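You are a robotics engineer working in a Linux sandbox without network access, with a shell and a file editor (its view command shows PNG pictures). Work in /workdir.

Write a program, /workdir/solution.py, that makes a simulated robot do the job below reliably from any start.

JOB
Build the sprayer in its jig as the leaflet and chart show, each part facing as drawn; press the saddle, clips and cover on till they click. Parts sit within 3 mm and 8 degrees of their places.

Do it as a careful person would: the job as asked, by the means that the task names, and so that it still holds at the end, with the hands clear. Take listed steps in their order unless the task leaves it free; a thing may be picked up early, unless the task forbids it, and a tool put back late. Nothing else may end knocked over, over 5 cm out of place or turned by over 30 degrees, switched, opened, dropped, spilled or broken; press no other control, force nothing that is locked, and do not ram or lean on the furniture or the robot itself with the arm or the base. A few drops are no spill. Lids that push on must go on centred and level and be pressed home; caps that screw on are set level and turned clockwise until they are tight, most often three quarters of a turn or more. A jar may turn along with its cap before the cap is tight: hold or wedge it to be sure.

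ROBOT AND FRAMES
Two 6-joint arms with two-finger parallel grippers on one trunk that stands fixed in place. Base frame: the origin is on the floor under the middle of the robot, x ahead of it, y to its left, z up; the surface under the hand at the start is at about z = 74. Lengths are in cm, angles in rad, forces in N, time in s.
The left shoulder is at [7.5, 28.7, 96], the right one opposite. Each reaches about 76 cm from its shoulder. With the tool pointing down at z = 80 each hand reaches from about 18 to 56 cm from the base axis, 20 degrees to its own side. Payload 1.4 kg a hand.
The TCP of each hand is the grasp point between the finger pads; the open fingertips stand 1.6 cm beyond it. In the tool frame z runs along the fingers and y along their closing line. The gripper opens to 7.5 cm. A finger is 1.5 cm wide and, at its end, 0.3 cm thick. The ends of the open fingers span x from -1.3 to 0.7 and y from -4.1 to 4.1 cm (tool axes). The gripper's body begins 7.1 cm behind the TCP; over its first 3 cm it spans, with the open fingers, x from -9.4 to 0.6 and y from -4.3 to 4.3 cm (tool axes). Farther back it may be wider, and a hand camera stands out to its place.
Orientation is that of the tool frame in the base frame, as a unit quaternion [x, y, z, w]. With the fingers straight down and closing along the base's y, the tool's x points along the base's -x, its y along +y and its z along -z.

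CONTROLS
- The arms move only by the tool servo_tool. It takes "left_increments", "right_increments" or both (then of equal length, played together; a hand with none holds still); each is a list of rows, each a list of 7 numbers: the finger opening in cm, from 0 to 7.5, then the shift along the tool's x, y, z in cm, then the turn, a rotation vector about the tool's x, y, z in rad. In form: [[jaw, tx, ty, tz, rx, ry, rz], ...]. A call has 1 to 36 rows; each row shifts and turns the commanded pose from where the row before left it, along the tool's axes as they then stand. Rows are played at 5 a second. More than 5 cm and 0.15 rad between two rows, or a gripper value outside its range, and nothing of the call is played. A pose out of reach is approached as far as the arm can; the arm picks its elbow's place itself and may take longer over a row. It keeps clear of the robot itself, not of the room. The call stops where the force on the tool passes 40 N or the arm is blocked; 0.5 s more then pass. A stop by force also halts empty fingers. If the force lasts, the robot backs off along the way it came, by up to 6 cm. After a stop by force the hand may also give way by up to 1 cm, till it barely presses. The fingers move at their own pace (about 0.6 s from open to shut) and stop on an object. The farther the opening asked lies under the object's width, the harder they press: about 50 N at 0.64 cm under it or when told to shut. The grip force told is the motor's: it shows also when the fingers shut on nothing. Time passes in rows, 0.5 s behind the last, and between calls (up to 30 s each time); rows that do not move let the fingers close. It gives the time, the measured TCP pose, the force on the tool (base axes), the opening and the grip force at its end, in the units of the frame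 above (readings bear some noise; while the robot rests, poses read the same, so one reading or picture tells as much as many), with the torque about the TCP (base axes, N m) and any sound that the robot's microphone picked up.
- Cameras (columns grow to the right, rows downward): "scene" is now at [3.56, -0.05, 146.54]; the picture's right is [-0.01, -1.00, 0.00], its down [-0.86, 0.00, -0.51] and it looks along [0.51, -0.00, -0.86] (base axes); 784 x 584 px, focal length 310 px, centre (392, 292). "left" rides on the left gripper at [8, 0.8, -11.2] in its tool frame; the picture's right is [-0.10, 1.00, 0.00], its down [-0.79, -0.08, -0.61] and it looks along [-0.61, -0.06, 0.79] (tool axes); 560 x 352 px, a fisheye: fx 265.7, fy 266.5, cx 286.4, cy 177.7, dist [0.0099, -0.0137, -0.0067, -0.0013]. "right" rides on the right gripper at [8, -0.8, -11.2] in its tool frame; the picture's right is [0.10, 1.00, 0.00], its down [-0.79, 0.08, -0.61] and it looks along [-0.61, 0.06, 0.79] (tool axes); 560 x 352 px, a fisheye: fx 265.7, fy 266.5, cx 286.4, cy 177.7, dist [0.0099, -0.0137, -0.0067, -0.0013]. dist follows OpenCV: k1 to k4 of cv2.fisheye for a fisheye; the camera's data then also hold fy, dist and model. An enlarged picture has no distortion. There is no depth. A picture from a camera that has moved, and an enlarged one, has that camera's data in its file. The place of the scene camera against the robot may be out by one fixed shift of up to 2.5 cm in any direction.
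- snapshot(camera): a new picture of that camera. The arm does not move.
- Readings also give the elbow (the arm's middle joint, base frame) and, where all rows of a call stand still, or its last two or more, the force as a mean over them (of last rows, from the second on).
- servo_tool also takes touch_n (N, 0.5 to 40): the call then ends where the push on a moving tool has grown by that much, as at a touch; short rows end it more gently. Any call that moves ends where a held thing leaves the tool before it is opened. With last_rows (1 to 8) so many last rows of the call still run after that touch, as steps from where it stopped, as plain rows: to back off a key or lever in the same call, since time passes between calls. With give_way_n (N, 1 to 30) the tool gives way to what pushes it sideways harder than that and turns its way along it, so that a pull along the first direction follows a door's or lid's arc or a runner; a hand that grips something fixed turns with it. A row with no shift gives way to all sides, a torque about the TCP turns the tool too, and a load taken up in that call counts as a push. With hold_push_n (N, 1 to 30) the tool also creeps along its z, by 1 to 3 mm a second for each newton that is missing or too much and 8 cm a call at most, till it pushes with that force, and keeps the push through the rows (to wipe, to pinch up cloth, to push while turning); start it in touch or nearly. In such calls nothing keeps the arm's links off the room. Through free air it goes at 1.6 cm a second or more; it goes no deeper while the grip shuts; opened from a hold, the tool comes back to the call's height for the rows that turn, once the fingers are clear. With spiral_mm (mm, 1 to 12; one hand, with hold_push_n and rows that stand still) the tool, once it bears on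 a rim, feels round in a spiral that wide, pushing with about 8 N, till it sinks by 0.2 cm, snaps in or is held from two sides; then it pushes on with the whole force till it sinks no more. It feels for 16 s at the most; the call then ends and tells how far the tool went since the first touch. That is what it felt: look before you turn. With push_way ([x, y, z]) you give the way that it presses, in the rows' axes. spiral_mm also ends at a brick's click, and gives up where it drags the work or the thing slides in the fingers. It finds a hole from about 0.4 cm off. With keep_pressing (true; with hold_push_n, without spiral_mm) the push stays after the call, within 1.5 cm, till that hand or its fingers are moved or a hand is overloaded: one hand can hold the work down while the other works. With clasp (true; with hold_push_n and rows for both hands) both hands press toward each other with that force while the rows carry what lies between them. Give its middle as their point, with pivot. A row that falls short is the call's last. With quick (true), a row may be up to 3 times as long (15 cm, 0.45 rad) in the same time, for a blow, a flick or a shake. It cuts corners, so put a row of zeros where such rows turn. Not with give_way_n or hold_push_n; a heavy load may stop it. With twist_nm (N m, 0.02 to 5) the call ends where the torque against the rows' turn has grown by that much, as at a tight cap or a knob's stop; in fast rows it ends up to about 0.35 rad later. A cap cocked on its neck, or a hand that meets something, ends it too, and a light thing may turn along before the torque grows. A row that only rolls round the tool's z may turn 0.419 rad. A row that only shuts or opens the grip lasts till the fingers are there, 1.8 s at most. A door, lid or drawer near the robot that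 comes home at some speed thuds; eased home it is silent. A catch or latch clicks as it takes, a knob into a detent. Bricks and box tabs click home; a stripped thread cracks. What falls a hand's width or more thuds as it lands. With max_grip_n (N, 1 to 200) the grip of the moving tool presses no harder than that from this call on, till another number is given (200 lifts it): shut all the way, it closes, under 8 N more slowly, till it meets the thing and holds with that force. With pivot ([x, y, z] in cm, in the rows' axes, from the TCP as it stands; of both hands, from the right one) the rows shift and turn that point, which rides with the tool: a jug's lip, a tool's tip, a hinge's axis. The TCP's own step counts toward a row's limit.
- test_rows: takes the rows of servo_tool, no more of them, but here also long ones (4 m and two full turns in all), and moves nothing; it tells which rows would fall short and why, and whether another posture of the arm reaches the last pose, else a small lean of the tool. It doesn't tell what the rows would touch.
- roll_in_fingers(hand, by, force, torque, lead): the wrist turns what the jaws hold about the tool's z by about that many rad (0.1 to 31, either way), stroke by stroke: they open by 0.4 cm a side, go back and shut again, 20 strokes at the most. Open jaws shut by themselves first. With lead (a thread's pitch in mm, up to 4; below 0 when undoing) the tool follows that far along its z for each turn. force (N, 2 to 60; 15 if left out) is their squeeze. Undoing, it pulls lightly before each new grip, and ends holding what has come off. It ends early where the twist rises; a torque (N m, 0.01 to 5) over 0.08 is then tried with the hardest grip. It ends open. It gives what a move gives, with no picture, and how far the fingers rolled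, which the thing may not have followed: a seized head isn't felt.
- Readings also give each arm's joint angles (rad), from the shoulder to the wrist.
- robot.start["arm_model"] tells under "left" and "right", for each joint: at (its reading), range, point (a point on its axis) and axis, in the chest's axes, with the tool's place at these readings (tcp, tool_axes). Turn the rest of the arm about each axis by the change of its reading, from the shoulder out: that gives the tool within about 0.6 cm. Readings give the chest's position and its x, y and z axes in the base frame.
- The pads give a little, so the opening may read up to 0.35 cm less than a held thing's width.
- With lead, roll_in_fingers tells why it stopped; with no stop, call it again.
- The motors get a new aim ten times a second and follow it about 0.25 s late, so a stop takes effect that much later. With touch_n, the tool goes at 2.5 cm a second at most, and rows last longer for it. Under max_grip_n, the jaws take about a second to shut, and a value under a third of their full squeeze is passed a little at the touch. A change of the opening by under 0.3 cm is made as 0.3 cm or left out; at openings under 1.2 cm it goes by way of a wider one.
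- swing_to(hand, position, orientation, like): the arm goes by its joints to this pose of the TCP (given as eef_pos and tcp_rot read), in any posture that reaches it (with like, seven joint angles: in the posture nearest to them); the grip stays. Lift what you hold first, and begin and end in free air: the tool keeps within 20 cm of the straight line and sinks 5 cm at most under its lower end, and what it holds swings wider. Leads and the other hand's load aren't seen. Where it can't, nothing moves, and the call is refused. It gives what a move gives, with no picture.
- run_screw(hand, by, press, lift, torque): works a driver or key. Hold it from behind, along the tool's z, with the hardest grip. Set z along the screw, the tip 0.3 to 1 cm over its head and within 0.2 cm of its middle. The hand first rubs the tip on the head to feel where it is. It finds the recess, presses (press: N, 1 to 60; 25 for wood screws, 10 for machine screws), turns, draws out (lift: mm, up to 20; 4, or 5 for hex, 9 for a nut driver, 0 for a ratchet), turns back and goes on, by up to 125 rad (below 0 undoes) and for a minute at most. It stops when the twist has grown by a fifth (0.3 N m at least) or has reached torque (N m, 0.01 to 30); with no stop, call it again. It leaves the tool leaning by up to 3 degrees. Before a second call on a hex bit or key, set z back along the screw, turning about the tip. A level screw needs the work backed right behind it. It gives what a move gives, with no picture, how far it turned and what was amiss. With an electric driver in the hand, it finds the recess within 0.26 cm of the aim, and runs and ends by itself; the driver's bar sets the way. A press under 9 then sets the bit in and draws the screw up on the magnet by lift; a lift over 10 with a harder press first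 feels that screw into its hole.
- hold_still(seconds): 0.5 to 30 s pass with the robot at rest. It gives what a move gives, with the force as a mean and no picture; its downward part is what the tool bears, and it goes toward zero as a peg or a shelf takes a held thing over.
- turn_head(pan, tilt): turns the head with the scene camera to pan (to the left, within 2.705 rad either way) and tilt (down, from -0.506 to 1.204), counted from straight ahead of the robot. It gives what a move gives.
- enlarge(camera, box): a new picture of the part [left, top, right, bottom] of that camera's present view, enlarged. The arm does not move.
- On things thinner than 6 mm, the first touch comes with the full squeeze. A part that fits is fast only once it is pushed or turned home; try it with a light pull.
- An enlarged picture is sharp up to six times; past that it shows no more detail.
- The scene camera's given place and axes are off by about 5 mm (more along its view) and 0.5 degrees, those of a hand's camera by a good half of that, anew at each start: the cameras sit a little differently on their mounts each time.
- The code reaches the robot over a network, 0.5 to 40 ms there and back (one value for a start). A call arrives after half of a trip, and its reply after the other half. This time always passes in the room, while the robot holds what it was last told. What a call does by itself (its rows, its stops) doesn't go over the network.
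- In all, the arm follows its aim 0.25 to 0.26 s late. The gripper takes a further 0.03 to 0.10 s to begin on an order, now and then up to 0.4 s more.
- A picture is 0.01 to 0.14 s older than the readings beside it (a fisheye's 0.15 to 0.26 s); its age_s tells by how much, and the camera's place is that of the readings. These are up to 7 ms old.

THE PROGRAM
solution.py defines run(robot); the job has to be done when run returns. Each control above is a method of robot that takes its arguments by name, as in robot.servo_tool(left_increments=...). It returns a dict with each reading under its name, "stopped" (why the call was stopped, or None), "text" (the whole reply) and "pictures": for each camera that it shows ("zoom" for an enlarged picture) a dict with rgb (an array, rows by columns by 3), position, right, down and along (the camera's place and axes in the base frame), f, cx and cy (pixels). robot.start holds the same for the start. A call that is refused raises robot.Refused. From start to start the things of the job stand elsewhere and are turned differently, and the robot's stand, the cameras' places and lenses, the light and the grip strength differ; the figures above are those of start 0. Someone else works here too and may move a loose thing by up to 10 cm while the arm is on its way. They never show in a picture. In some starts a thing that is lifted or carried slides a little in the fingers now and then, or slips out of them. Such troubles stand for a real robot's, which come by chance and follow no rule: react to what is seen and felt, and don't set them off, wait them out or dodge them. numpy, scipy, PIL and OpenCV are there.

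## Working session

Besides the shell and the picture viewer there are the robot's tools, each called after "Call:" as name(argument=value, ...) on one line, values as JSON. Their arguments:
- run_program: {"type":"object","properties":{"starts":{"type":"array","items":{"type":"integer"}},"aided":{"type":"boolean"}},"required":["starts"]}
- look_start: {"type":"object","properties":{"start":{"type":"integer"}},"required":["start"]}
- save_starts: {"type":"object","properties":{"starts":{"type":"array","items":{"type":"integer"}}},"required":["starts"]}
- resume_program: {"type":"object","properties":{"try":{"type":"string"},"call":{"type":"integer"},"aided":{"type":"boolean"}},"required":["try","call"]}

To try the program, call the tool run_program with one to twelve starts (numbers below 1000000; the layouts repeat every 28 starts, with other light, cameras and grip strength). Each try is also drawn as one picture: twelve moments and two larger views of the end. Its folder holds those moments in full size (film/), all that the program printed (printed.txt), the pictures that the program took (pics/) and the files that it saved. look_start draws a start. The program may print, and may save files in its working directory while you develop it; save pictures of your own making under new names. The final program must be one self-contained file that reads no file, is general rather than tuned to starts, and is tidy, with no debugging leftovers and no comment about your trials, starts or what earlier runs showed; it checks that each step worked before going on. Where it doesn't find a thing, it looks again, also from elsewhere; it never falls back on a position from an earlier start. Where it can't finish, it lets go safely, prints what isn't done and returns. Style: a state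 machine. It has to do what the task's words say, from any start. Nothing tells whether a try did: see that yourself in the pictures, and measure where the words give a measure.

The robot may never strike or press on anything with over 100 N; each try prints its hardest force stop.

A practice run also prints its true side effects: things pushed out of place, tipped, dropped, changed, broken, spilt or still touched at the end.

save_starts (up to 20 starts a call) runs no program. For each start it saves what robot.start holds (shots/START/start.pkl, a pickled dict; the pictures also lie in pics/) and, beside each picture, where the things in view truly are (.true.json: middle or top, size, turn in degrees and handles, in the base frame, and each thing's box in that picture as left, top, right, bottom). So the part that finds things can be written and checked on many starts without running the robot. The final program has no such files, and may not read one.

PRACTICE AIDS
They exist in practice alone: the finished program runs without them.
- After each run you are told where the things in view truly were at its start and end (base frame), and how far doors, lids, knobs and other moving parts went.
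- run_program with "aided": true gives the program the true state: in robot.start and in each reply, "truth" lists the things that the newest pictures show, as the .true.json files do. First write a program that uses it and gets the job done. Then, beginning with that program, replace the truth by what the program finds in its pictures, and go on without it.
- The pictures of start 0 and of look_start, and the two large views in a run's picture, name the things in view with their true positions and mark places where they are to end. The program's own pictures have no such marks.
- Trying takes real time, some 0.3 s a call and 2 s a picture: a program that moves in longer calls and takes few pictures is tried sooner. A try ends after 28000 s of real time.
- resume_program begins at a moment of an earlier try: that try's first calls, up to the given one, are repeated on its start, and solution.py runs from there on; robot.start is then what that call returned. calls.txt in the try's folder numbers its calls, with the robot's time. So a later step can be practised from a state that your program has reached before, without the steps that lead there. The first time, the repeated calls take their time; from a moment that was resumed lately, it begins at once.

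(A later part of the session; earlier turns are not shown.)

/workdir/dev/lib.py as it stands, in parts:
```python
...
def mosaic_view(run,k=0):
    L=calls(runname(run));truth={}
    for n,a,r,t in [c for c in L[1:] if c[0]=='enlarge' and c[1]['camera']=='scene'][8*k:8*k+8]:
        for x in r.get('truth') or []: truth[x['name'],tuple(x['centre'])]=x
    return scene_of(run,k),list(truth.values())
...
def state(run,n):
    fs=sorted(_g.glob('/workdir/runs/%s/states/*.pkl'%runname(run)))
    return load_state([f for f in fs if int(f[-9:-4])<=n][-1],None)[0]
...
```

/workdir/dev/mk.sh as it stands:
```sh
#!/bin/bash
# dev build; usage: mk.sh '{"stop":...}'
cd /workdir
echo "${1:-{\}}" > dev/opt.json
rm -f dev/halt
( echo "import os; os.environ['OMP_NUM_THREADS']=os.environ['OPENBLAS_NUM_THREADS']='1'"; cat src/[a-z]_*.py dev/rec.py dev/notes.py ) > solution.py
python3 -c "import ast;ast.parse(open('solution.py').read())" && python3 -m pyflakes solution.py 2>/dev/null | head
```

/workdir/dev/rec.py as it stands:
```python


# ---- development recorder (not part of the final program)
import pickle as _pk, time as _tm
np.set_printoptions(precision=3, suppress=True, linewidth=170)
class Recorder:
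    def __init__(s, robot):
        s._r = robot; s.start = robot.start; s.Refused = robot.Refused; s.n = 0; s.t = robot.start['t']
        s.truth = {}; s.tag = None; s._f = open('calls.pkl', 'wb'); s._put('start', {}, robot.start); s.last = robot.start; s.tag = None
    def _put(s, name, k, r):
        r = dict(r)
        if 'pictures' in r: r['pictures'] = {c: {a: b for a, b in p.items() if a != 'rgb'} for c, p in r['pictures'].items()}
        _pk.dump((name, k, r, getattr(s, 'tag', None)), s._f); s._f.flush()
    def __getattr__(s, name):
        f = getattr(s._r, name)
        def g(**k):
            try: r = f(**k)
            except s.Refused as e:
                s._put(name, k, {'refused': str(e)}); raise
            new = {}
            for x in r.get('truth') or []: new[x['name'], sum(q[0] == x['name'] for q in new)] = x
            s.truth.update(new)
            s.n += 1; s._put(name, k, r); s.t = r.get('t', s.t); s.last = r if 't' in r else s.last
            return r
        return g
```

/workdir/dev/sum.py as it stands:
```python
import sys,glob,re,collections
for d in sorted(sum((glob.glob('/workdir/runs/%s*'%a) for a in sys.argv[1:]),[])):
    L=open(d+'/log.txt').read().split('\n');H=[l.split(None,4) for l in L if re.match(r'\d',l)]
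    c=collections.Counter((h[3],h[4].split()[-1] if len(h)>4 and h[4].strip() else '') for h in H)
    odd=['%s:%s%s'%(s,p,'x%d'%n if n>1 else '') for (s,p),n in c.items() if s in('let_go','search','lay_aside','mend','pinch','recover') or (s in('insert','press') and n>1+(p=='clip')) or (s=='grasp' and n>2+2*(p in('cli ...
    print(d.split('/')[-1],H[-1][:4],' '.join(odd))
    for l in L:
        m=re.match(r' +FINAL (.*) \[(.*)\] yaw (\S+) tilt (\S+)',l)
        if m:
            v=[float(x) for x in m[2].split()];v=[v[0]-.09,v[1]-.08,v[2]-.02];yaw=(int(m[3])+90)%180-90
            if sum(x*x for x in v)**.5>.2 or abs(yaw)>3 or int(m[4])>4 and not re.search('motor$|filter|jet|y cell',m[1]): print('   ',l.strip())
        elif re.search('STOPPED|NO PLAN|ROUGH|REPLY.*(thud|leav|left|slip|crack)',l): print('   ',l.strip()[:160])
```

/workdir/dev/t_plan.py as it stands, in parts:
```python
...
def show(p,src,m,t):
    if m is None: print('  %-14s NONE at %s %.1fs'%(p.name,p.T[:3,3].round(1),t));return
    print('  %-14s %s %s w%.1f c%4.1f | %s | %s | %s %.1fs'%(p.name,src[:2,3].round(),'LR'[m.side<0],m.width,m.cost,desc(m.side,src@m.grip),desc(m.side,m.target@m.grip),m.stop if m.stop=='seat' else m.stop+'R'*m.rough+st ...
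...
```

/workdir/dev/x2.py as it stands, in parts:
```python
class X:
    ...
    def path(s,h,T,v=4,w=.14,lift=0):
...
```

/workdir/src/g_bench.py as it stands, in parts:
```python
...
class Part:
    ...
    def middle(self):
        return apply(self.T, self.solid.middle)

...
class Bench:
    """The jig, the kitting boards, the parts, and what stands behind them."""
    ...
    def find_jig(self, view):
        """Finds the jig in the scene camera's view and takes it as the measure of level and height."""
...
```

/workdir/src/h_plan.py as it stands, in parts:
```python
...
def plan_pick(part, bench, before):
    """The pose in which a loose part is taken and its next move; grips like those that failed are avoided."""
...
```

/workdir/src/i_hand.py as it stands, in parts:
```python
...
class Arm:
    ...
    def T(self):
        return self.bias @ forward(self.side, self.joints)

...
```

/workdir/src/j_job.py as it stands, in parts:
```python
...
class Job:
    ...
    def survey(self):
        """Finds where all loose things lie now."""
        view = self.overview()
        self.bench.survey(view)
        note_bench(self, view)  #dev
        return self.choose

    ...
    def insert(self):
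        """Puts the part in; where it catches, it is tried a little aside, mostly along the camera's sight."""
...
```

View /tmp/a.png

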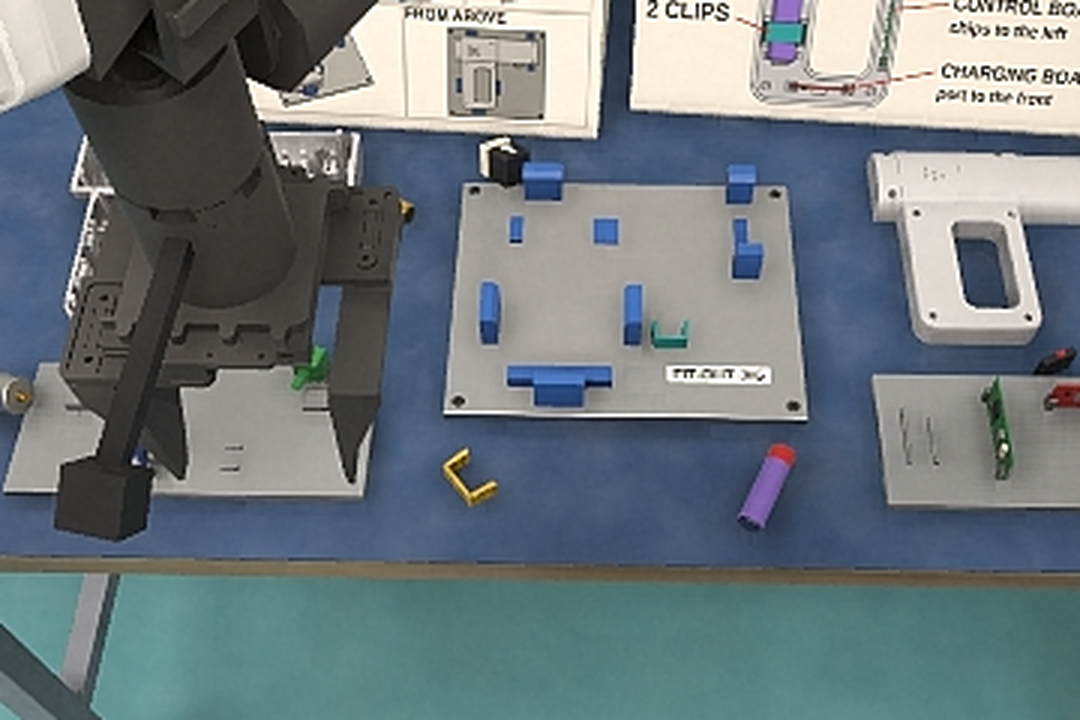

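```bash
cd /workdir/dev; cat t_find.py | head -40; python3 t_find.py 025_start16 2>&1 | tail -20
```

```text
import sys;sys.path.insert(0,'/workdir/dev')
from lib import *
def compare(b,truth,v=None):
    ims=[];D=[];out=[]
    for p in b.parts:
        tr=[x for x in truth if x['name'] in p.name]
        if p.T is None or not tr: out.append((p.name,None,'' if tr else 'no truth'));continue
        c=p.middle();x=min(tr,key=lambda x:norm(c-x['centre']));D.append(c-x['centre'])
        R=p.T[:3,:3];yaw=math.atan2(R[1,0],R[0,0])/DEG-90;tilt=math.acos(np.clip(R[2,2],-1,1))/DEG
        if p.kind.round_axis is None:
            dy=(yaw-x['yaw']+180)%360-180
            if len(p.kind.twins)==2: dy=(dy+90)%180-90
            bad=abs(tilt-x['tilt'])>6 or (abs(dy)>6 and x['tilt']<60)
        else:
            a=R[:,p.kind.round_axis];yaw=math.atan2(a[1],a[0])/DEG-(180 if p.kind.round_axis else 90);dy=(yaw-x['yaw']+180)%360-180
            if len(p.kind.twins)==48: dy=(dy+90)%180-90
            bad=abs(dy)>6
        out.append((p.name,D[-1],'dyaw %.0f tilt %.0f/%d'%(dy,tilt,x['tilt']) if bad else ''))
    m=np.median(D,0);print('  offset',m,end=' ')
    for n,d,s in out:
        if d is None or s or norm(d-m)>.6: print('|',n,None if d is None else (d-m).round(1),s,end=' ')
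    print()
if __name__=='__main__':
  for run in sys.argv[1:]:
    v,truth=mosaic_view(run);b=Bench();t=time.time();b.find_jig(v);b.survey(v);print(run,round(time.time()-t),end='')
    pickle.dump((b.jig,b.boards,b.top,b.walls,[p.T for p in b.parts]),open('/tmp/bench_%s.pkl'%run.split('start')[1],'wb'))
    compare(b,truth)
025_start16 23  offset [1.013 0.242 0.001] | water pump [ 0.8  0.1 -0.7]  | pump motor [ 0.4  0.6 -0.5]  
```

```bash
cd /workdir/dev; grep -n "^def " lib.py; cat > /tmp/t16.py <<'EOF'
import sys;sys.path.insert(0,'/workdir/dev')
from t_plan import *
job=state('025_start16',39)
job=job[0] if isinstance(job,tuple) else job
b0=job.bench
v,truth=mosaic_view('025_start16')
b=Bench();b.find_jig(v);b.jig=b0.jig;b.survey(v)
pickle.dump((b.jig,b.boards,b.top,b.walls,[p.T for p in b.parts]),open('/tmp/bench_116.pkl','wb'))
print(b.jig[:3,3]);p=b.parts[1];print(p.name,p.T.round(2),p.middle())
t=time.time();src,m=plan_pick(p,b,b.parts[:1]);show(p,src,m,time.time()-t)
EOF
python3 /tmp/t16.py; grep -n "^PUMP" -B3 -A10 ../src/e_models.py | cut -c1-200
```

```text
7:def draw(view,things,k=1,col=(255,0,0),img=None,gain=1):
15:def bundle(build,par,free,obs,reaches=(.3,.2,.12,.08,.05,.04),psig=.3,verbose=True,others=None):
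48:def autogain(rgb):
53:def V(f):
55:def calls(run):
68:def pic(p):
71:def Q(r,h): return np.array(r[h+'_joint angles'])[[0,1,3,4,5,6]]
72:def mosaic_view(run,k=0):
78:def runname(a): return glob.glob('/workdir/runs/%s*'%a)[0].split('/')[-1]
79:def fits(run):
87:def note(*a): print('   ',*map(_fmt,a))
88:def state(run,n):
91:def offs(run): return int(open('/workdir/runs/%s/log.txt'%runname(run)).read().split()[0])
93:def view_of(run,n,what=None):
100:def scene_of(run,k=0):
[60.27  -4.728 75.   ]
water pump [[-0.58 -0.73  0.35 73.73]
 [ 0.78 -0.62 -0.01  4.68]
 [ 0.22  0.27  0.94 75.27]
 [ 0.    0.    0.    1.  ]] [73.928  4.852 75.196]
  water pump     NONE at [73.7  4.7 75.3] 1.4s
252-            Pad(0, (-9.25, -7.23), [((2.6, 4.8), z)])]
253-
254-
255:PUMP = Kind([box((-1.29, 1.29), (-0.78, 1.75), (-1.3, 1.3), 'black', bevel=0.15),
256-             box((-1.29, 1.29), (-1.75, -0.78), (-1.3, 1.3), 'cream', bevel=0.15),
257-             rod(0.3, 1, -2.29, -1.75, 'cream', (0, -0.11), bevel=0.04, sides=16),
258-             box((-0.19, 0.19), (0.465, 1.465), (1.3, 1.305), 'white'),
259-             prism([(-0.64, 0.465), (0.64, 0.465), (0, -0.4)], 2, 1.3, 1.305, 'white')],
260-            'black', [pad(1, 1.75, square(1.15, 1.15)), pad(0, 1.3, square(1.6, 1.15)),
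261-                      pad(2, 1.3, square(1.15, 1.6))], entry=1.11)
262-MOTOR = Kind(banded(1.35, 1, (-2.1, 1.46, 2.1), ('silver', 'red'))
263-             + [rod(0.35, 1, -2.77, -2.1, 'brass', bevel=0.04, sides=16)],
264-             'red', [pad(0, 1.35, square(2.0, 0)), pad(1, 2.1, square(1.2, 0.5), square(0.5, 1.2), square(0.9, 0.9))],
265-             entry=0.91, round_axis=1)
```

```bash
cd /workdir; dev/mk.sh '{}'; ls runs | sed 's/.*start//' | sort -n | uniq | tr '\n' ' '; df -h /workdir | tail -1
```

```text
0 1 2 3 4 5 6 7 8 9 10 11 12 13 14 15 16 17 18 19 28 29 30 31 32 33 34 40 42 /dev/vda        252G  9.0G   73G  12% /
```

Call:
run_program(starts=[58,37,38,39,56,45,68,41,59,60], aided=true)

```text
start 58: the program ran to its end; ended at 1728 s after 1204 calls; force stops 1, the hardest at 40 N; side effects: none; picture: runs/032_start58/film.png
truly, at the start (base frame, cm): lower shell middle [61.5, 35.3, 75.8], turned -95.0 degrees; pump motor middle [45.7, 53.0, 75.3], turned -138.0 degrees; water pump middle [61.2, 13.8, 76.3], turned -102.0 degrees; inline filter middle [56.6, -3.3, 75.9], turned -108.0 degrees; inlet valve middle [45.7, 32.8, 75.8], turned 32.0 degrees; lamp board middle [40.1, 34.1, 76.4], turned -87.0 degrees; brass jet middle [40.2, 1.7, 74.8], turned -85.0 degrees; battery cell middle [46.2, -2.6, 75.9], turned -76.0 degrees; control board middle [43.3, -23.8, 76.1], turned -90.0 degrees; charging board middle [45.9, -30.0, 76.1], turned -90.0 degrees; trigger switch middle [46.5, -16.6, 75.9], turned 116.0 degrees; motor saddle middle [37.4, -7.8, 74.6], turned 38.0 degrees; cell clip middle [36.0, -35.3, 74.6], turned -5.0 degrees; cell clip middle [53.9, -15.3, 74.6], turned -41.0 degrees; vented cover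 middle [61.5, -33.5, 75.3], turned -82.0 degrees; kitting board middle [43.3, -28.5, 75.0], turned -90.0 degrees
truly, at the end (base frame, cm): lower shell middle [55.9, 1.9, 77.3], turned -91.0 degrees; pump motor middle [62.0, 8.2, 78.0], turned -91.0 degrees; water pump middle [61.9, 3.7, 78.1], turned -91.0 degrees; inline filter middle [61.8, -0.4, 78.0], turned -91.0 degrees; inlet valve middle [61.1, -4.1, 78.2], turned -91.0 degrees; lamp board middle [61.8, -6.1, 78.0], turned -91.0 degrees; brass jet middle [61.8, -7.9, 77.9], turned -79.0 degrees; battery cell middle [52.7, 9.5, 78.2], turned -91.0 degrees; control board middle [52.9, 2.9, 78.0], turned -91.0 degrees; charging board middle [47.8, 6.7, 78.0], turned -91.0 degrees; trigger switch middle [58.1, 5.9, 78.3], turned 88.0 degrees; motor saddle middle [58.3, 8.6, 77.3], turned -91.0 degrees; cell clip middle [51.2, 9.5, 78.5], turned 89.0 degrees; cell clip middle [54.2, 9.4, 78.5], turned 89.0 degrees; vented cover middle [61.5, -33.5, 75.3], turned -82.0 degrees; kitting board middle [42.8, 31.7, 75.0], turned -87.0 degrees
Not done: motor saddle, vented cover
calls 1204 sim 1728.5 real 2240

start 37: the program ran to its end; ended at 1203 s after 825 calls; force stops 0; side effects: none; picture: runs/032_start37/film.png
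truly, at the start (base frame, cm): lower shell middle [62.1, 39.6, 75.8], turned -99.0 degrees; pump motor middle [44.8, 29.2, 76.1], turned -56.0 degrees; water pump middle [35.8, 42.5, 75.3], turned -7.0 degrees; inline filter middle [36.8, 51.2, 74.9], turned -84.0 degrees; inlet valve middle [33.8, 30.3, 75.0], turned -148.0 degrees; lamp board middle [41.3, 44.4, 76.4], turned -91.0 degrees; brass jet middle [45.3, 22.2, 74.8], turned -158.0 degrees; battery cell middle [46.3, -41.8, 74.9], turned 98.0 degrees; control board middle [43.0, -19.0, 76.1], turned -91.0 degrees; charging board middle [45.5, -25.2, 76.1], turned -91.0 degrees; trigger switch middle [37.3, -7.2, 75.1], turned -179.0 degrees; motor saddle middle [71.6, 16.5, 74.6], turned 83.0 degrees; cell clip middle [56.2, 8.3, 75.6], turned 147.0 degrees; cell clip middle [37.1, -3.6, 74.6], turned -169.0 degrees; vented cover middle [60.9, -23.3, 75.3], turned -97.0 degrees; kitting board middle [42.9, -23.7, 75.0], turned -91.0 degrees
truly, at the end (base frame, cm): lower shell middle [55.9, 7.0, 77.3], turned -90.0 degrees; pump motor middle [61.9, 13.4, 78.0], turned -90.0 degrees; water pump middle [61.9, 8.8, 78.1], turned -90.0 degrees; inline filter middle [61.9, 4.7, 78.0], turned -90.0 degrees; inlet valve middle [61.1, 1.0, 78.2], turned -90.0 degrees; lamp board middle [61.8, -1.0, 78.0], turned -90.0 degrees; brass jet middle [61.9, -2.7, 77.9], turned -90.0 degrees; battery cell middle [52.6, 14.6, 78.2], turned -90.0 degrees; control board middle [52.9, 8.0, 78.0], turned -90.0 degrees; charging board middle [47.6, 11.7, 78.0], turned -90.0 degrees; trigger switch middle [58.0, 11.0, 78.3], turned -90.0 degrees; motor saddle middle [61.9, 13.7, 78.6], turned -90.0 degrees; cell clip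 middle [51.1, 14.6, 78.5], turned 89.0 degrees; vented cover middle [55.9, 7.0, 79.3], turned -90.0 degrees; kitting board middle [43.9, 41.9, 75.0], turned -91.0 degrees; parts bin middle [0.0, -93.0, 91.0], turned -180.0 degrees
The sprayer is built.
calls 825 sim 1202.6 real 1544

start 38: the program ran to its end; ended at 1632 s after 1160 calls; force stops 0; side effects: none; picture: runs/032_start38/film.png
truly, at the start (base frame, cm): lower shell middle [59.5, 35.4, 75.8], turned -99.0 degrees; pump motor middle [34.3, 12.6, 75.3], turned 162.0 degrees; water pump middle [61.8, 12.9, 76.3], turned -81.0 degrees; inline filter middle [47.3, 51.3, 74.9], turned -13.0 degrees; inlet valve middle [38.3, 55.0, 75.0], turned 13.0 degrees; lamp board middle [34.9, 33.5, 76.4], turned -88.0 degrees; brass jet middle [46.5, -1.3, 75.8], turned 129.0 degrees; battery cell middle [61.5, 1.8, 75.9], turned -134.0 degrees; control board middle [39.5, -26.7, 76.1], turned -92.0 degrees; charging board middle [41.9, -32.9, 76.1], turned -92.0 degrees; trigger switch middle [34.1, -33.0, 75.9], turned 160.0 degrees; motor saddle middle [66.8, 9.9, 74.6], turned -148.0 degrees; cell clip middle [52.3, -24.2, 74.6], turned 50.0 degrees; cell clip middle [36.7, -13.5, 74.6], turned 171.0 degrees; vented cover middle [58.5, -40.2, 75.3], turned 95.0 degrees; kitting board middle [37.6, 31.1, 75.0], turned -88.0 degrees
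truly, at the end (base frame, cm): lower shell middle [50.8, 2.0, 77.3], turned -90.0 degrees; pump motor middle [56.8, 8.4, 78.0], turned -90.0 degrees; water pump middle [56.8, 3.9, 78.1], turned -90.0 degrees; inline filter middle [56.8, -0.3, 78.0], turned -90.0 degrees; inlet valve middle [56.1, -4.0, 78.2], turned -90.0 degrees; lamp board middle [56.9, -6.0, 78.0], turned -90.0 degrees; brass jet middle [56.8, -7.7, 77.9], turned -89.0 degrees; control board middle [47.8, 3.0, 78.0], turned -90.0 degrees; charging board middle [42.6, 6.7, 78.0], turned -90.0 degrees; trigger switch middle [53.0, 6.0, 78.3], turned 90.0 degrees; motor saddle middle [56.8, 8.7, 78.6], turned 90.0 degrees; cell clip middle [46.0, 9.5, 78.5], turned 91.0 degrees; cell clip middle [49.0, 9.5, 78.5], turned 91.0 degrees; vented cover middle [50.8, 2.0, 79.3], turned -90.0 degrees; kitting board middle [37.6, 31.1, 75.0], turned -88.0 degrees; kitting board middle [39.3, -31.2, 75.0], turned -92.0 degrees
The sprayer is built.
calls 1160 sim 1632.3 real 2134

start 39: the program ran to its end; ended at 1462 s after 970 calls; force stops 0; side effects: none; picture: runs/032_start39/film.png
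truly, at the start (base frame, cm): lower shell middle [70.7, 31.7, 75.8], turned -84.0 degrees; pump motor middle [43.1, 12.9, 75.3], turned -114.0 degrees; water pump middle [53.4, 34.4, 76.1], turned 125.0 degrees; inline filter middle [52.4, 15.7, 75.6], turned -88.0 degrees; inlet valve middle [50.2, 49.0, 75.0], turned -107.0 degrees; lamp board middle [45.7, 35.0, 76.4], turned -90.0 degrees; brass jet middle [56.5, -1.1, 75.8], turned -39.0 degrees; battery cell middle [44.4, 4.5, 74.9], turned 110.0 degrees; control board middle [51.5, -28.7, 76.1], turned -93.0 degrees; charging board middle [53.8, -34.9, 76.1], turned -93.0 degrees; trigger switch middle [40.5, -10.7, 75.1], turned 115.0 degrees; motor saddle middle [40.6, 22.3, 74.6], turned 10.0 degrees; cell clip middle [45.3, -12.3, 74.6], turned 105.0 degrees; cell clip middle [68.2, -16.2, 74.6], turned 149.0 degrees; vented cover middle [70.0, -41.1, 75.3], turned -92.0 degrees; kitting board middle [48.3, 32.5, 75.0], turned -90.0 degrees
truly, at the end (base frame, cm): lower shell middle [61.0, 2.0, 77.3], turned -90.0 degrees; pump motor middle [67.0, 8.3, 78.0], turned -91.0 degrees; water pump middle [67.0, 3.8, 78.1], turned -90.0 degrees; inlet valve middle [66.2, -4.0, 78.2], turned -90.0 degrees; lamp board middle [66.9, -6.0, 78.0], turned -90.0 degrees; brass jet middle [66.9, -7.8, 77.9], turned -88.0 degrees; battery cell middle [57.7, 9.5, 78.2], turned -90.0 degrees; control board middle [57.9, 2.9, 78.0], turned -91.0 degrees; charging board middle [52.8, 6.7, 78.0], turned -90.0 degrees; trigger switch middle [63.1, 6.0, 78.3], turned 90.0 degrees; motor saddle middle [67.0, 8.7, 78.6], turned -91.0 degrees; cell clip middle [59.2, 9.5, 78.5], turned 91.0 degrees; cell clip middle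 [56.2, 9.5, 78.5], turned 89.0 degrees; vented cover middle [61.0, 2.0, 79.3], turned -90.0 degrees; kitting board middle [48.3, 32.5, 75.0], turned -90.0 degrees; kitting board middle [51.2, -33.3, 75.0], turned -93.0 degrees
The sprayer is built.
calls 970 sim 1461.6 real 1812

start 56: the program ran to its end; ended at 1106 s after 758 calls; force stops 0; side effects: none; picture: runs/032_start56/film.png
truly, at the start (base frame, cm): lower shell middle [58.9, 27.9, 75.8], turned -93.0 degrees; pump motor middle [39.7, 12.3, 75.3], turned 53.0 degrees; water pump middle [33.3, 13.5, 75.7], turned -171.0 degrees; inline filter middle [36.4, 18.2, 75.7], turned -15.0 degrees; inlet valve middle [34.3, 42.0, 75.6], turned -11.0 degrees; lamp board middle [35.7, 30.0, 76.4], turned -90.0 degrees; brass jet middle [35.4, 5.6, 74.8], turned -95.0 degrees; battery cell middle [34.0, 0.0, 74.9], turned -122.0 degrees; control board middle [38.4, -33.2, 76.1], turned -84.0 degrees; charging board middle [41.6, -39.1, 76.1], turned -84.0 degrees; trigger switch middle [57.8, -20.0, 75.1], turned -51.0 degrees; motor saddle middle [42.4, 43.7, 74.6], turned -127.0 degrees; cell clip middle [35.8, -19.1, 74.6], turned 64.0 degrees; cell clip middle [33.2, -10.8, 74.6], turned 110.0 degrees; vented cover middle [56.7, -34.3, 75.3], turned -92.0 degrees; kitting board middle [38.8, -37.8, 75.0], turned -84.0 degrees
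truly, at the end (base frame, cm): lower shell middle [50.8, -3.1, 77.3], turned -91.0 degrees; pump motor middle [56.8, 3.2, 78.0], turned -91.0 degrees; water pump middle [56.8, -1.4, 78.1], turned -91.0 degrees; inline filter middle [56.8, -5.5, 78.0], turned -91.0 degrees; inlet valve middle [55.9, -9.2, 78.2], turned -91.0 degrees; lamp board middle [56.6, -11.1, 78.0], turned -91.0 degrees; brass jet middle [56.6, -12.9, 77.9], turned -91.0 degrees; battery cell middle [47.6, 4.5, 78.2], turned -91.0 degrees; control board middle [47.7, -2.1, 78.0], turned -91.0 degrees; charging board middle [42.6, 1.8, 78.0], turned -91.0 degrees; trigger switch middle [52.9, 0.9, 78.3], turned -91.0 degrees; motor saddle middle [56.8, 3.6, 78.6], turned 90.0 degrees; cell clip middle [46.1, 4.5, 78.5], turned 90.0 degrees; cell clip middle [49.1, 4.5, 78.5], turned 91.0 degrees; vented cover middle [50.8, -3.1, 79.3], turned -91.0 degrees; kitting board middle [38.8, -37.8, 75.0], turned -84.0 degrees
The sprayer is built.
calls 758 sim 1105.5 real 1479

start 45: the program ran to its end; ended at 580 s after 375 calls; force stops 0; side effects: none; picture: runs/032_start45/film.png
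truly, at the start (base frame, cm): lower shell middle [51.4, 27.0, 75.8], turned -90.0 degrees; pump motor middle [28.7, 40.5, 76.1], turned 115.0 degrees; water pump middle [43.0, 1.7, 76.3], turned 168.0 degrees; inline filter middle [37.0, 25.3, 75.7], turned -148.0 degrees; inlet valve middle [27.9, 9.3, 75.0], turned 140.0 degrees; lamp board middle [30.1, 33.6, 76.4], turned -99.0 degrees; brass jet middle [48.0, 11.3, 74.8], turned -57.0 degrees; battery cell middle [29.8, -8.3, 74.9], turned 175.0 degrees; control board middle [33.3, -28.8, 76.1], turned -90.0 degrees; charging board middle [35.9, -35.0, 76.1], turned -90.0 degrees; trigger switch middle [36.7, -45.6, 75.9], turned -102.0 degrees; motor saddle middle [47.7, -7.4, 75.6], turned 62.0 degrees; cell clip middle [31.9, -48.9, 74.6], turned 169.0 degrees; cell clip middle [27.5, -16.0, 74.6], turned 74.0 degrees; vented cover middle [52.4, -30.5, 75.3], turned -94.0 degrees; kitting board middle [32.3, 30.7, 75.0], turned -99.0 degrees
truly, at the end (base frame, cm): lower shell middle [45.8, -3.0, 77.3], turned -90.0 degrees; pump motor middle [51.8, 3.4, 78.0], turned -90.0 degrees; water pump middle [51.7, -1.1, 78.1], turned -90.0 degrees; inline filter middle [51.9, -5.3, 78.0], turned -90.0 degrees; inlet valve middle [51.0, -9.0, 78.2], turned -90.0 degrees; lamp board middle [30.1, 33.6, 76.4], turned -99.0 degrees; brass jet middle [29.3, 1.3, 74.8], turned -59.0 degrees; battery cell middle [29.8, -8.3, 74.9], turned 175.0 degrees; control board middle [33.3, -28.8, 76.1], turned -90.0 degrees; charging board middle [35.9, -35.0, 76.1], turned -90.0 degrees; trigger switch middle [36.7, -45.6, 75.9], turned -102.0 degrees; motor saddle middle [37.4, 14.3, 74.6], turned 45.0 degrees; cell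 clip middle [31.9, -48.9, 74.6], turned 169.0 degrees; cell clip middle [27.5, -16.0, 74.6], turned 74.0 degrees; vented cover middle [52.4, -30.5, 75.3], turned -94.0 degrees; kitting board middle [33.3, -33.5, 75.0], turned -90.0 degrees
Not done: brass jet, lamp board, trigger switch, battery cell, charging board, control board, far cell clip, near cell clip, motor saddle, vented cover
calls 375 sim 579.8 real 809

start 68: the program ran to its end; ended at 1523 s after 1048 calls; force stops 0; side effects: none; picture: runs/032_start68/film.png
truly, at the start (base frame, cm): lower shell middle [63.3, 32.0, 75.8], turned -91.0 degrees; pump motor middle [45.7, 53.0, 75.8], turned -115.0 degrees; water pump middle [38.5, 4.8, 75.3], turned -97.0 degrees; inline filter middle [40.6, 15.6, 74.9], turned 132.0 degrees; inlet valve middle [45.1, 21.1, 75.0], turned -68.0 degrees; lamp board middle [41.5, 41.9, 76.4], turned -92.0 degrees; brass jet middle [66.2, 51.5, 74.8], turned 66.0 degrees; battery cell middle [52.6, 1.4, 75.9], turned -23.0 degrees; control board middle [44.4, -19.2, 76.1], turned -93.0 degrees; charging board middle [46.6, -25.5, 76.1], turned -93.0 degrees; trigger switch middle [37.9, -15.5, 75.5], turned -3.0 degrees; motor saddle middle [63.5, 17.0, 75.6], turned 40.0 degrees; cell clip middle [49.8, -33.3, 75.0], turned -92.0 degrees; cell clip middle [39.5, -44.4, 74.6], turned 144.0 degrees; vented cover middle [62.2, -25.2, 75.3], turned -91.0 degrees; kitting board middle [44.0, 39.3, 75.0], turned -92.0 degrees
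truly, at the end (base frame, cm): lower shell middle [55.9, 7.0, 77.3], turned -90.0 degrees; pump motor middle [62.0, 13.3, 78.0], turned -90.0 degrees; water pump middle [61.9, 8.7, 78.1], turned -90.0 degrees; inline filter middle [61.8, 4.6, 78.0], turned 90.0 degrees; inlet valve middle [61.1, 0.9, 78.2], turned -90.0 degrees; lamp board middle [61.8, -1.0, 78.0], turned -90.0 degrees; battery cell middle [52.7, 14.5, 78.2], turned -91.0 degrees; control board middle [52.9, 7.9, 78.0], turned -90.0 degrees; charging board middle [47.7, 11.7, 78.0], turned -91.0 degrees; trigger switch middle [58.1, 10.9, 78.3], turned 90.0 degrees; motor saddle middle [61.9, 13.6, 78.6], turned -90.0 degrees; cell clip middle [54.2, 14.5, 78.5], turned 89.0 degrees; cell clip middle [51.2, 14.5, 78.5], turned 91.0 degrees; vented cover middle [55.9, 6.9, 79.3], turned -90.0 degrees; kitting board middle [44.0, 39.3, 75.0], turned -92.0 degrees; parts bin middle [0.0, -93.0, 91.0], turned -180.0 degrees
The sprayer is built.
calls 1048 sim 1522.7 real 1946

start 41: the program ran to its end; ended at 1435 s after 990 calls; force stops 0; side effects: none; picture: runs/032_start41/film.png
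truly, at the start (base frame, cm): lower shell middle [57.6, 34.3, 75.8], turned -88.0 degrees; pump motor middle [34.1, 48.5, 75.3], turned 104.0 degrees; water pump middle [67.0, 4.7, 75.3], turned 141.0 degrees; inline filter middle [45.2, 8.1, 75.9], turned -51.0 degrees; inlet valve middle [43.5, 45.5, 75.0], turned 27.0 degrees; lamp board middle [37.0, 31.7, 76.4], turned -89.0 degrees; brass jet middle [52.0, 5.7, 75.8], turned -9.0 degrees; battery cell middle [49.2, -2.9, 75.9], turned 81.0 degrees; control board middle [37.2, -23.1, 76.1], turned -81.0 degrees; charging board middle [40.7, -28.8, 76.1], turned -81.0 degrees; trigger switch middle [42.0, -44.2, 75.1], turned 147.0 degrees; motor saddle middle [33.0, 12.5, 74.6], turned -131.0 degrees; cell clip middle [55.1, -15.4, 74.6], turned 63.0 degrees; cell clip middle [34.4, -49.0, 74.6], turned -97.0 degrees; vented cover middle [56.6, -33.0, 75.3], turned 92.0 degrees; kitting board middle [37.9, -27.7, 75.0], turned -81.0 degrees
truly, at the end (base frame, cm): lower shell middle [50.8, 2.0, 77.3], turned -91.0 degrees; pump motor middle [56.7, 8.2, 78.0], turned -91.0 degrees; inline filter middle [56.7, -0.4, 78.0], turned -91.0 degrees; inlet valve middle [55.9, -4.1, 78.2], turned -91.0 degrees; lamp board middle [56.7, -6.1, 78.0], turned -91.0 degrees; brass jet middle [56.6, -7.8, 77.9], turned -89.0 degrees; battery cell middle [47.5, 9.4, 78.2], turned -91.0 degrees; control board middle [47.8, 2.9, 78.0], turned -91.0 degrees; charging board middle [42.5, 6.7, 78.0], turned -90.0 degrees; trigger switch middle [52.9, 5.9, 78.3], turned 89.0 degrees; motor saddle middle [56.8, 8.6, 78.6], turned 90.0 degrees; cell clip middle [46.1, 9.5, 78.5], turned 89.0 degrees; vented cover middle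 [50.8, 2.0, 79.3], turned -91.0 degrees; kitting board middle [39.7, 29.2, 75.0], turned -89.0 degrees; kitting board middle [37.9, -27.7, 75.0], turned -81.0 degrees
The sprayer is built.
calls 990 sim 1435.3 real 1830

start 59: the program ran to its end; ended at 1600 s after 1102 calls; force stops 0; side effects: none; picture: runs/032_start59/film.png
truly, at the start (base frame, cm): lower shell middle [56.0, 19.8, 75.8], turned -97.0 degrees; pump motor middle [49.7, 42.2, 75.3], turned 25.0 degrees; water pump middle [28.3, -9.4, 75.3], turned -134.0 degrees; inline filter middle [63.5, -5.6, 74.9], turned -103.0 degrees; inlet valve middle [37.8, 33.2, 75.5], turned -8.0 degrees; lamp board middle [28.9, 30.3, 76.4], turned -86.0 degrees; brass jet middle [27.6, 33.4, 75.6], turned -21.0 degrees; battery cell middle [45.0, -7.4, 75.9], turned -145.0 degrees; control board middle [33.9, -30.7, 76.1], turned -90.0 degrees; charging board middle [36.5, -36.9, 76.1], turned -90.0 degrees; trigger switch middle [30.0, -54.0, 75.1], turned 134.0 degrees; motor saddle middle [30.2, 8.6, 74.6], turned 171.0 degrees; cell clip middle [26.2, -35.3, 74.6], turned -113.0 degrees; cell clip middle [55.8, -21.6, 74.6], turned 49.0 degrees; vented cover middle [54.1, -36.1, 75.3], turned -89.0 degrees; kitting board middle [31.6, 28.0, 75.0], turned -86.0 degrees
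truly, at the end (base frame, cm): lower shell middle [45.9, -3.0, 77.3], turned -91.0 degrees; pump motor middle [52.0, 3.3, 78.0], turned -91.0 degrees; water pump middle [51.9, -1.3, 78.1], turned -91.0 degrees; inline filter middle [51.8, -5.4, 78.0], turned -91.0 degrees; inlet valve middle [51.1, -9.1, 78.2], turned -91.0 degrees; lamp board middle [51.8, -11.1, 78.0], turned -91.0 degrees; brass jet middle [51.9, -12.8, 77.9], turned -91.0 degrees; battery cell middle [42.7, 4.5, 78.2], turned -92.0 degrees; control board middle [42.9, -2.1, 78.0], turned -91.0 degrees; charging board middle [37.7, 1.7, 78.0], turned -91.0 degrees; trigger switch middle [48.1, 1.0, 78.3], turned -91.0 degrees; motor saddle middle [52.0, 3.6, 78.6], turned 91.0 degrees; cell clip middle [44.2, 4.5, 78.5], turned 90.0 degrees; vented cover middle [45.9, -3.0, 79.3], turned -91.0 degrees; kitting board middle [33.9, -35.4, 75.0], turned -90.0 degrees; kitting board middle [31.6, 28.0, 75.0], turned -86.0 degrees
The sprayer is built.
calls 1102 sim 1600.2 real 2042

start 60: the program ran to its end; ended at 1881 s after 1306 calls; force stops 0; side effects: none; picture: runs/032_start60/film.png
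truly, at the start (base frame, cm): lower shell middle [63.4, 36.1, 75.8], turned -98.0 degrees; pump motor middle [44.8, 49.5, 76.1], turned -85.0 degrees; water pump middle [35.0, 43.2, 75.3], turned -90.0 degrees; inline filter middle [52.5, -1.4, 75.9], turned -26.0 degrees; inlet valve middle [48.4, 56.1, 75.0], turned -163.0 degrees; lamp board middle [40.7, 40.0, 76.4], turned -90.0 degrees; brass jet middle [42.7, 57.1, 74.8], turned 17.0 degrees; battery cell middle [53.9, 10.9, 75.9], turned -89.0 degrees; control board middle [41.7, -19.8, 76.1], turned -83.0 degrees; charging board middle [45.0, -25.5, 76.1], turned -83.0 degrees; trigger switch middle [34.9, -26.5, 74.3], turned -110.0 degrees; motor saddle middle [49.1, 36.2, 75.0], turned -52.0 degrees; cell clip middle [39.2, -43.0, 74.6], turned 71.0 degrees; cell clip middle [44.3, -3.3, 75.2], turned -44.0 degrees; vented cover middle [63.2, -25.5, 75.3], turned -83.0 degrees; kitting board middle [43.3, 37.5, 75.0], turned -90.0 degrees
truly, at the end (base frame, cm): lower shell middle [55.8, 6.9, 77.3], turned -90.0 degrees; pump motor middle [61.9, 13.3, 78.0], turned -91.0 degrees; water pump middle [61.8, 8.7, 78.1], turned -90.0 degrees; inline filter middle [61.7, 4.6, 78.0], turned -90.0 degrees; inlet valve middle [61.0, 0.9, 78.2], turned -90.0 degrees; lamp board middle [61.8, -1.1, 78.0], turned -91.0 degrees; brass jet middle [61.8, -2.9, 77.9], turned -90.0 degrees; battery cell middle [52.7, 14.5, 78.2], turned -90.0 degrees; control board middle [52.8, 7.9, 78.0], turned -90.0 degrees; charging board middle [47.7, 11.7, 78.0], turned -90.0 degrees; trigger switch middle [58.0, 10.9, 78.3], turned 89.0 degrees; motor saddle middle [61.9, 13.6, 78.6], turned -90.0 degrees; cell clip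 middle [54.1, 14.4, 78.5], turned 90.0 degrees; cell clip middle [51.1, 14.5, 78.5], turned 90.0 degrees; vented cover middle [55.8, 6.9, 79.3], turned -90.0 degrees; kitting board middle [43.3, 37.6, 75.0], turned -90.0 degrees
The sprayer is built.
calls 1306 sim 1880.7 real 2294
```

```bash
cd /workdir/dev; python3 sum.py 032 2>&1 | cut -c1-330
```

```text
032_start37 ['824', 't=1197', 'real=1540', 'finish'] grasp:saddlex3 insert:boardx3 mend:cover
    L w2.7 c4.4 [69.78 17.54 76.06] t45 az-15 r0 sl2.5 -> [36.68 4.23 76.06] t45 az30 r0 sl16.5 table ROUGH
032_start38 ['1159', 't=1626', 'real=2130', 'finish'] grasp:cellx3 grasp:saddlex3 insert:boardx4 recover:cell search:cell grasp:clipx5 insert:clipx3 mend:clipx2 insert:saddlex2 lay_aside:saddle grasp:coverx3 recover:cover search:cover mend:cover
    L w2.9 c4.3 [65.37 12.15 75.80] t42 az-45 r0 sl2.9 -> [46.96 31.06 75.80] t42 az-45 r0 sl20.9 table ROUGH
    FINAL brass jet [-0.10 -0.03 -0.06] yaw -1 tilt 44
    REPLY 728.10 stopped in row 6 (left hand): the held thing left the tool; the commanded pose is now the measured one [] ['stopped in row 6 (left hand): the held 
    STOPPED Stopped('stopped in row 6 (left hand): the held thing left the tool; the commanded pose is now the measured one') gap 1.63 [-3.70 6.30 0.70]
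    REPLY 1486.10 stopped in row 6 (right hand): the held thing left the tool; the commanded pose is now the measured one [] ['stopped in row 6 (right hand): the he
    STOPPED Stopped('stopped in row 6 (right hand): the held thing left the tool; the commanded pose is now the measured one') gap 0.00 [-0.10 -0.70 -0.70]
032_start39 ['969', 't=1455', 'real=1809', 'finish'] lay_aside:filter insert:boardx4 grasp:saddlex3 mend:cover
    REPLY 1318.90 stopped in row 8 (left hand): the arm was blocked (hand on something outside); the commanded pose is now the measured one ['heard'] ['heard: snap'
    REPLY 1427.50 stopped in row 8 (left hand): the arm was blocked (hand on something outside); the commanded pose is now the measured one [] ['stopped in row 8 (l
    REPLY 1442.90 stopped in row 9 (left hand): the arm was blocked (hand on something outside); the commanded pose is now the measured one ['heard'] ['heard: snap'
032_start41 ['989', 't=1430', 'real=1827', 'finish'] search:pump insert:boardx4 grasp:clipx5 insert:clipx3 mend:clipx2 mend:cover
032_start45 ['374', 't=575', 'real=806', 'finish'] search:jet
032_start56 ['757', 't=1099', 'real=1475', 'finish'] insert:boardx4 mend:cover
032_start58 ['1203', 't=1721', 'real=2236', 'finish'] insert:boardx3 insert:cellx2 mend:cellx4 press:cellx3 grasp:saddlex6 insert:saddlex3 mend:saddlex5 lay_aside:saddle recover:saddle search:saddlex3 let_go:saddle
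    FINAL lamp board [-0.10 0.22 0.03] yaw 0 tilt 3
    REPLY 1541.30 stopped in row 5 (left hand): the force on the tool passed its limit at 40 N (the readings are from after the stop); the commanded pose is now the
    STOPPED Stopped('stopped in row 5 (left hand): the force on the tool passed its limit at 40 N (the readings are from after the stop); the commanded pose is now 
    NO PLAN
    NO PLAN
    NO PLAN
032_start59 ['1101', 't=1595', 'real=2039', 'finish'] mend:jetx2 press:jetx2 grasp:boardx5 insert:boardx6 lay_aside:board search:saddle mend:cover
    FINAL control board [0.02 0.26 0.08] yaw 0 tilt 4
032_start60 ['1305', 't=1875', 'real=2291', 'finish'] mend:jet insert:boardx4 grasp:switchx5 mend:boardx4 press:boardx3 grasp:clipx8 let_go:clip recover:clip search:clip mend:clip grasp:saddlex3
    FINAL brass jet [0.27 -0.03 -0.06] yaw 2 tilt 48
    REPLY 1349.90 stopped in row 9 (right hand): the held thing left the tool; the commanded pose is now the measured one [] ['stopped in row 9 (right hand): the he
    STOPPED Stopped('stopped in row 9 (right hand): the held thing left the tool; the commanded pose is now the measured one') gap 0.00 [0.30 -0.10 -0.50]
032_start68 ['1047', 't=1517', 'real=1943', 'finish'] let_go:saddlex2 grasp:saddlex5 insert:boardx4 mend:board grasp:clipx5 recover:clip search:clip mend:cover
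    L w2.5 c1.7 [60.84 18.48 77.34] t27 az-45 r0 sl3.2 -> [51.12 26.87 76.21] t27 az-45 r0 sl13.4 table ROUGH
    FINAL brass jet [0.070 0.071 0.036] yaw 4 tilt 77
    REPLY 1007.10 stopped in row 8 (right hand): the held thing left the tool; the commanded pose is now the measured one [] ['stopped in row 8 (right hand): the he
    STOPPED Stopped('stopped in row 8 (right hand): the held thing left the tool; the commanded pose is now the measured one') gap 0.97 [-2.50 -0.80 -1.00]
```

```bash
cd /workdir; grep -n "brass jet" runs/032_start45/log.txt | head -3; awk '/^[0-9]+ t=.* brass jet/{p=1} p' runs/032_start45/log.txt | grep -vE "REPLY|step" | cut -c1-130 | awk 'NR<32 || /jet|scan|survey|sight/' | awk '/ (shell|pump|motor|valve|filter)/&&NR>32{next} {print}' | tail -75 | head -110
```

```text
27:70 t=141 real=291 plan brass jet
29:70 t=141 real=292 approach brass jet
32:72 t=147 real=299 plan brass jet
85 t=162 real=319 carry brass jet
86 t=166 real=322 put_down brass jet
    87 held 0.89 [-0.004 0.001 -0.003] [0.00 -0.10 0.00] n65 s1.1%
    down [0.05 -0.13 -0.01 -0.01 -0.00 -0.00] [0.30 0.20 3.80]
89 t=169 real=326 release brass jet
    released 2.39 [-0.028 0.038 -0.040]
    TRUTH brass jet [-28.00 -15.93 -1.66] yaw 31 tilt 3
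93 t=175 real=329 relocate brass jet
    94 sight 0.47 [0.005 0.053 -0.068] [-0.30 -0.20 4.10]  s0.7%
    faced 44.11
94 t=175 real=331 choose brass jet
94 t=175 real=335 plan motor saddle
    R w3.6 c10.3 [46.01 -8.55 77.21] t15 az61 r0 sl9.5 -> [35.44 13.44 76.21] t15 az45 r0 sl2.9 table
94 t=175 real=336 approach motor saddle
    97 sight 0.67 [-0.061 0.090 0.074] [0.10 0.00 -0.00]  s-0.4%
    99 sight 0.59 [-0.078 0.058 0.019] [0.10 -0.00 -0.10]  s-0.2%
    123 sight 0.74 [0.25 0.14 -0.03] [0.00 -0.10 -0.50]  s-0.5%
    126 sight 0.64 [0.08 -0.08 -0.23] [0.80 0.30 -0.50]  s0.0%
    128 sight 0.64 [0.04 -0.15 0.03] [-0.00 -0.20 -0.00]  s-0.0%
    170 sight 0.73 [-0.37 -0.06 -0.10] [0.30 -0.60 -0.10]  s0.9%
    172 sight 0.71 [-0.01 -0.12 -0.01] [2.20 -0.60 1.00]  s0.3%
    212 sight 0.70 [-0.11 0.01 -0.10] [0.60 0.30 0.30]  s0.4%
    214 sight 0.54 [0.12 -0.08 -0.02] [0.00 0.00 -0.20]  s0.2%
    248 sight 0.64 [-0.40 0.05 -0.07] [-0.10 0.60 -0.20]  s0.2%
    250 sight 0.50 [-0.07 -0.11 -0.02] [-0.10 0.10 -0.10]  s0.5%
    291 sight 0.70 [-0.01 0.04 -0.11] [0.00 -0.00 -0.40]  s0.9%
    293 sight 0.61 [-0.018 -0.077 -0.027] [0.20 -0.30 0.20]  s0.7%
325 t=495 real=690 plan brass jet
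325 t=495 real=691 approach brass jet
    328 sight 0.33 [-0.39 0.31 0.01] [-0.10 -0.10 -5.20]  s-0.0%
    330 sight 0.01 [-0.088 0.064 0.020] [1.60 0.90 4.20]  s0.1%
330 t=510 real=704 search brass jet
    survey: jig [44.51 -3.42] boards [1, -1] missing []
340 t=515 real=725 choose brass jet
340 t=515 real=725 plan brass jet
340 t=515 real=726 approach brass jet
    342 sight 0.35 [0.10 -0.30 -0.24] [3.50 2.10 -1.10]  s0.7%
    344 sight 0.25 [-0.055 -0.046 -0.010] [-0.00 -0.00 0.20]  s0.5%
344 t=530 real=737 plan brass jet
344 t=530 real=738 approach brass jet
    346 sight 0.43 [-0.11 -0.14 0.20] [132.20 83.90 -78.40]  s0.2%
346 t=533 real=742 plan brass jet
346 t=533 real=743 approach brass jet
    348 sight 0.38 [0.16 0.18 -0.09] [0.40 0.20 -2.60]  s0.6%
    350 sight 0.35 [-0.014 -0.027 -0.050] [0.70 0.40 0.30]  s2.7%
350 t=539 real=751 plan brass jet
350 t=539 real=753 approach brass jet
    352 sight 0.44 [-0.13 -0.04 0.16] [83.50 51.90 -147.80]  s0.4%
352 t=542 real=757 plan brass jet
352 t=542 real=758 approach brass jet
    354 sight 0.36 [0.10 0.08 -0.13] [0.40 0.20 -2.60]  s-0.4%
    356 sight 0.26 [-0.054 -0.013 -0.028] [1.70 1.00 0.60]  s1.6%
356 t=548 real=765 plan brass jet
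356 t=548 real=766 approach brass jet
    358 sight 0.45 [0.09 0.05 0.18] [119.00 64.80 113.50]  s0.3%
358 t=551 real=770 plan brass jet
358 t=551 real=772 approach brass jet
    360 sight 0.36 [-0.04 -0.05 -0.15] [0.50 0.30 1.90]  s0.1%
    362 sight 0.30 [-0.043 0.024 -0.032] [1.40 0.80 0.20]  s1.7%
362 t=557 real=779 plan brass jet
362 t=557 real=780 approach brass jet
    364 sight 0.43 [-0.00 -0.02 0.16] [147.50 84.50 50.70]  s-0.0%
364 t=560 real=784 plan brass jet
364 t=560 real=785 approach brass jet
    366 sight 0.36 [0.12 0.01 -0.12] [0.70 0.40 0.60]  s0.6%
    368 sight 0.33 [-0.002 0.028 -0.048] [0.60 0.40 0.30]  s2.5%
368 t=566 real=792 plan brass jet
368 t=566 real=793 approach brass jet
    370 sight 0.34 [-0.15 -0.19 0.01] [3.10 1.80 -0.50]  s0.6%
370 t=569 real=798 plan brass jet
370 t=569 real=799 approach brass jet
    372 sight 0.41 [0.05 0.16 0.04] [-3.80 -2.20 0.00]  s-1.5%
    374 sight 0.31 [0.043 0.047 -0.048] [0.90 0.50 0.40]  s2.6%
374 t=575 real=806 plan brass jet
374 t=575 real=806 finish brass jet
```

```bash
cd /workdir; awk '/^325 t=/{p=1} p' runs/032_start45/log.txt | cut -c1-150 | sed -n 1,32p; cd dev; python3 ov2.py 4 320 1.0 032_start45:94:sight 032_start45:328:sight 032_start45:330:sight 032_start45:342:sight 032_start45:344:sight 032_start45:346:sight 032_start45:348:sight 032_start45:350:sight; cat ov2.py
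```

```text
325 t=495 real=690 accept inline filter
    FINAL inline filter [0.20 0.06 0.04] yaw 0 tilt 27
325 t=495 real=690 choose inline filter
325 t=495 real=690 plan brass jet
    R w1.6 c4.6 [28.27 0.63 76.03] t22 az125 r0 sl16.9 -> [50.47 -13.54 79.61] t22 az90 r0 sl7.2 seat
325 t=495 real=691 approach brass jet
    328 sight 0.33 [-0.39 0.31 0.01] [-0.10 -0.10 -5.20]  s-0.0%
    faced 15.55
    330 sight 0.01 [-0.088 0.064 0.020] [1.60 0.90 4.20]  s0.1%
330 t=510 real=704 search brass jet
    survey: jig [44.51 -3.42] boards [1, -1] missing []
340 t=515 real=725 choose brass jet
340 t=515 real=725 plan brass jet
    R w1.6 c4.7 [28.02 1.22 76.00] t8 az134 r2 sl17.0 -> [50.47 -13.16 79.67] t7 az90 r0 sl7.7 seat
340 t=515 real=726 approach brass jet
    342 sight 0.35 [0.10 -0.30 -0.24] [3.50 2.10 -1.10]  s0.7%
    faced -0.08
    344 sight 0.25 [-0.055 -0.046 -0.010] [-0.00 -0.00 0.20]  s0.5%
    faced -5.79
344 t=530 real=737 plan brass jet
    R w1.6 c9.0 [27.91 1.47 75.92] t10 az-128 r9 sl12.6 -> [50.47 -13.53 79.82] t7 az90 r0 sl5.0 seat
344 t=530 real=738 approach brass jet
    346 sight 0.43 [-0.11 -0.14 0.20] [132.20 83.90 -78.40]  s0.2%
    faced 29.04
346 t=533 real=742 plan brass jet
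    R w1.6 c4.4 [28.01 0.55 76.01] t15 az120 r1 sl18.7 -> [50.47 -13.34 79.58] t15 az90 r0 sl8.5 seat
346 t=533 real=743 approach brass jet
    348 sight 0.38 [0.16 0.18 -0.09] [0.40 0.20 -2.60]  s0.6%
    faced 9.01
    350 sight 0.35 [-0.014 -0.027 -0.050] [0.70 0.40 0.30]  s2.7%
    faced -9.66
350 t=539 real=751 plan brass jet
import sys,glob,cv2,numpy as np
from util import sheet
cols=int(sys.argv[1]);k=int(sys.argv[2]);crop=float(sys.argv[3]);ims=[];lab=[]
for a in sys.argv[4:]:
    r,n,w=a.split(':')
    for f in sorted(glob.glob('/workdir/runs/%s/ov/%05d_%s*'%(r.replace('_','_start'),int(n),w)))[-1:]:
        im=cv2.imread(f)[...,::-1];h,w_=im.shape[:2];c=int(h*(1-crop)/2);d=int(w_*(1-crop)/2)
        ims.append(cv2.resize(im[c:h-c,d:w_-d],(k,k*(h-2*c)//(w_-2*d)),interpolation=cv2.INTER_AREA));lab.append(a)
sheet(ims,cols,labels=lab)Traceback (most recent call last):
  File "/workdir/dev/ov2.py", line 9, in <module>
    sheet(ims,cols,labels=lab)
    ~~~~~^^^^^^^^^^^^^^^^^^^^^
  File "/workdir/dev/util.py", line 30, in sheet
    h=max(i.shape[0] for i in ims);w=max(i.shape[1] for i in ims);rows=-(-len(ims)//cols)
ValueError: max() iterable argument is empty
```

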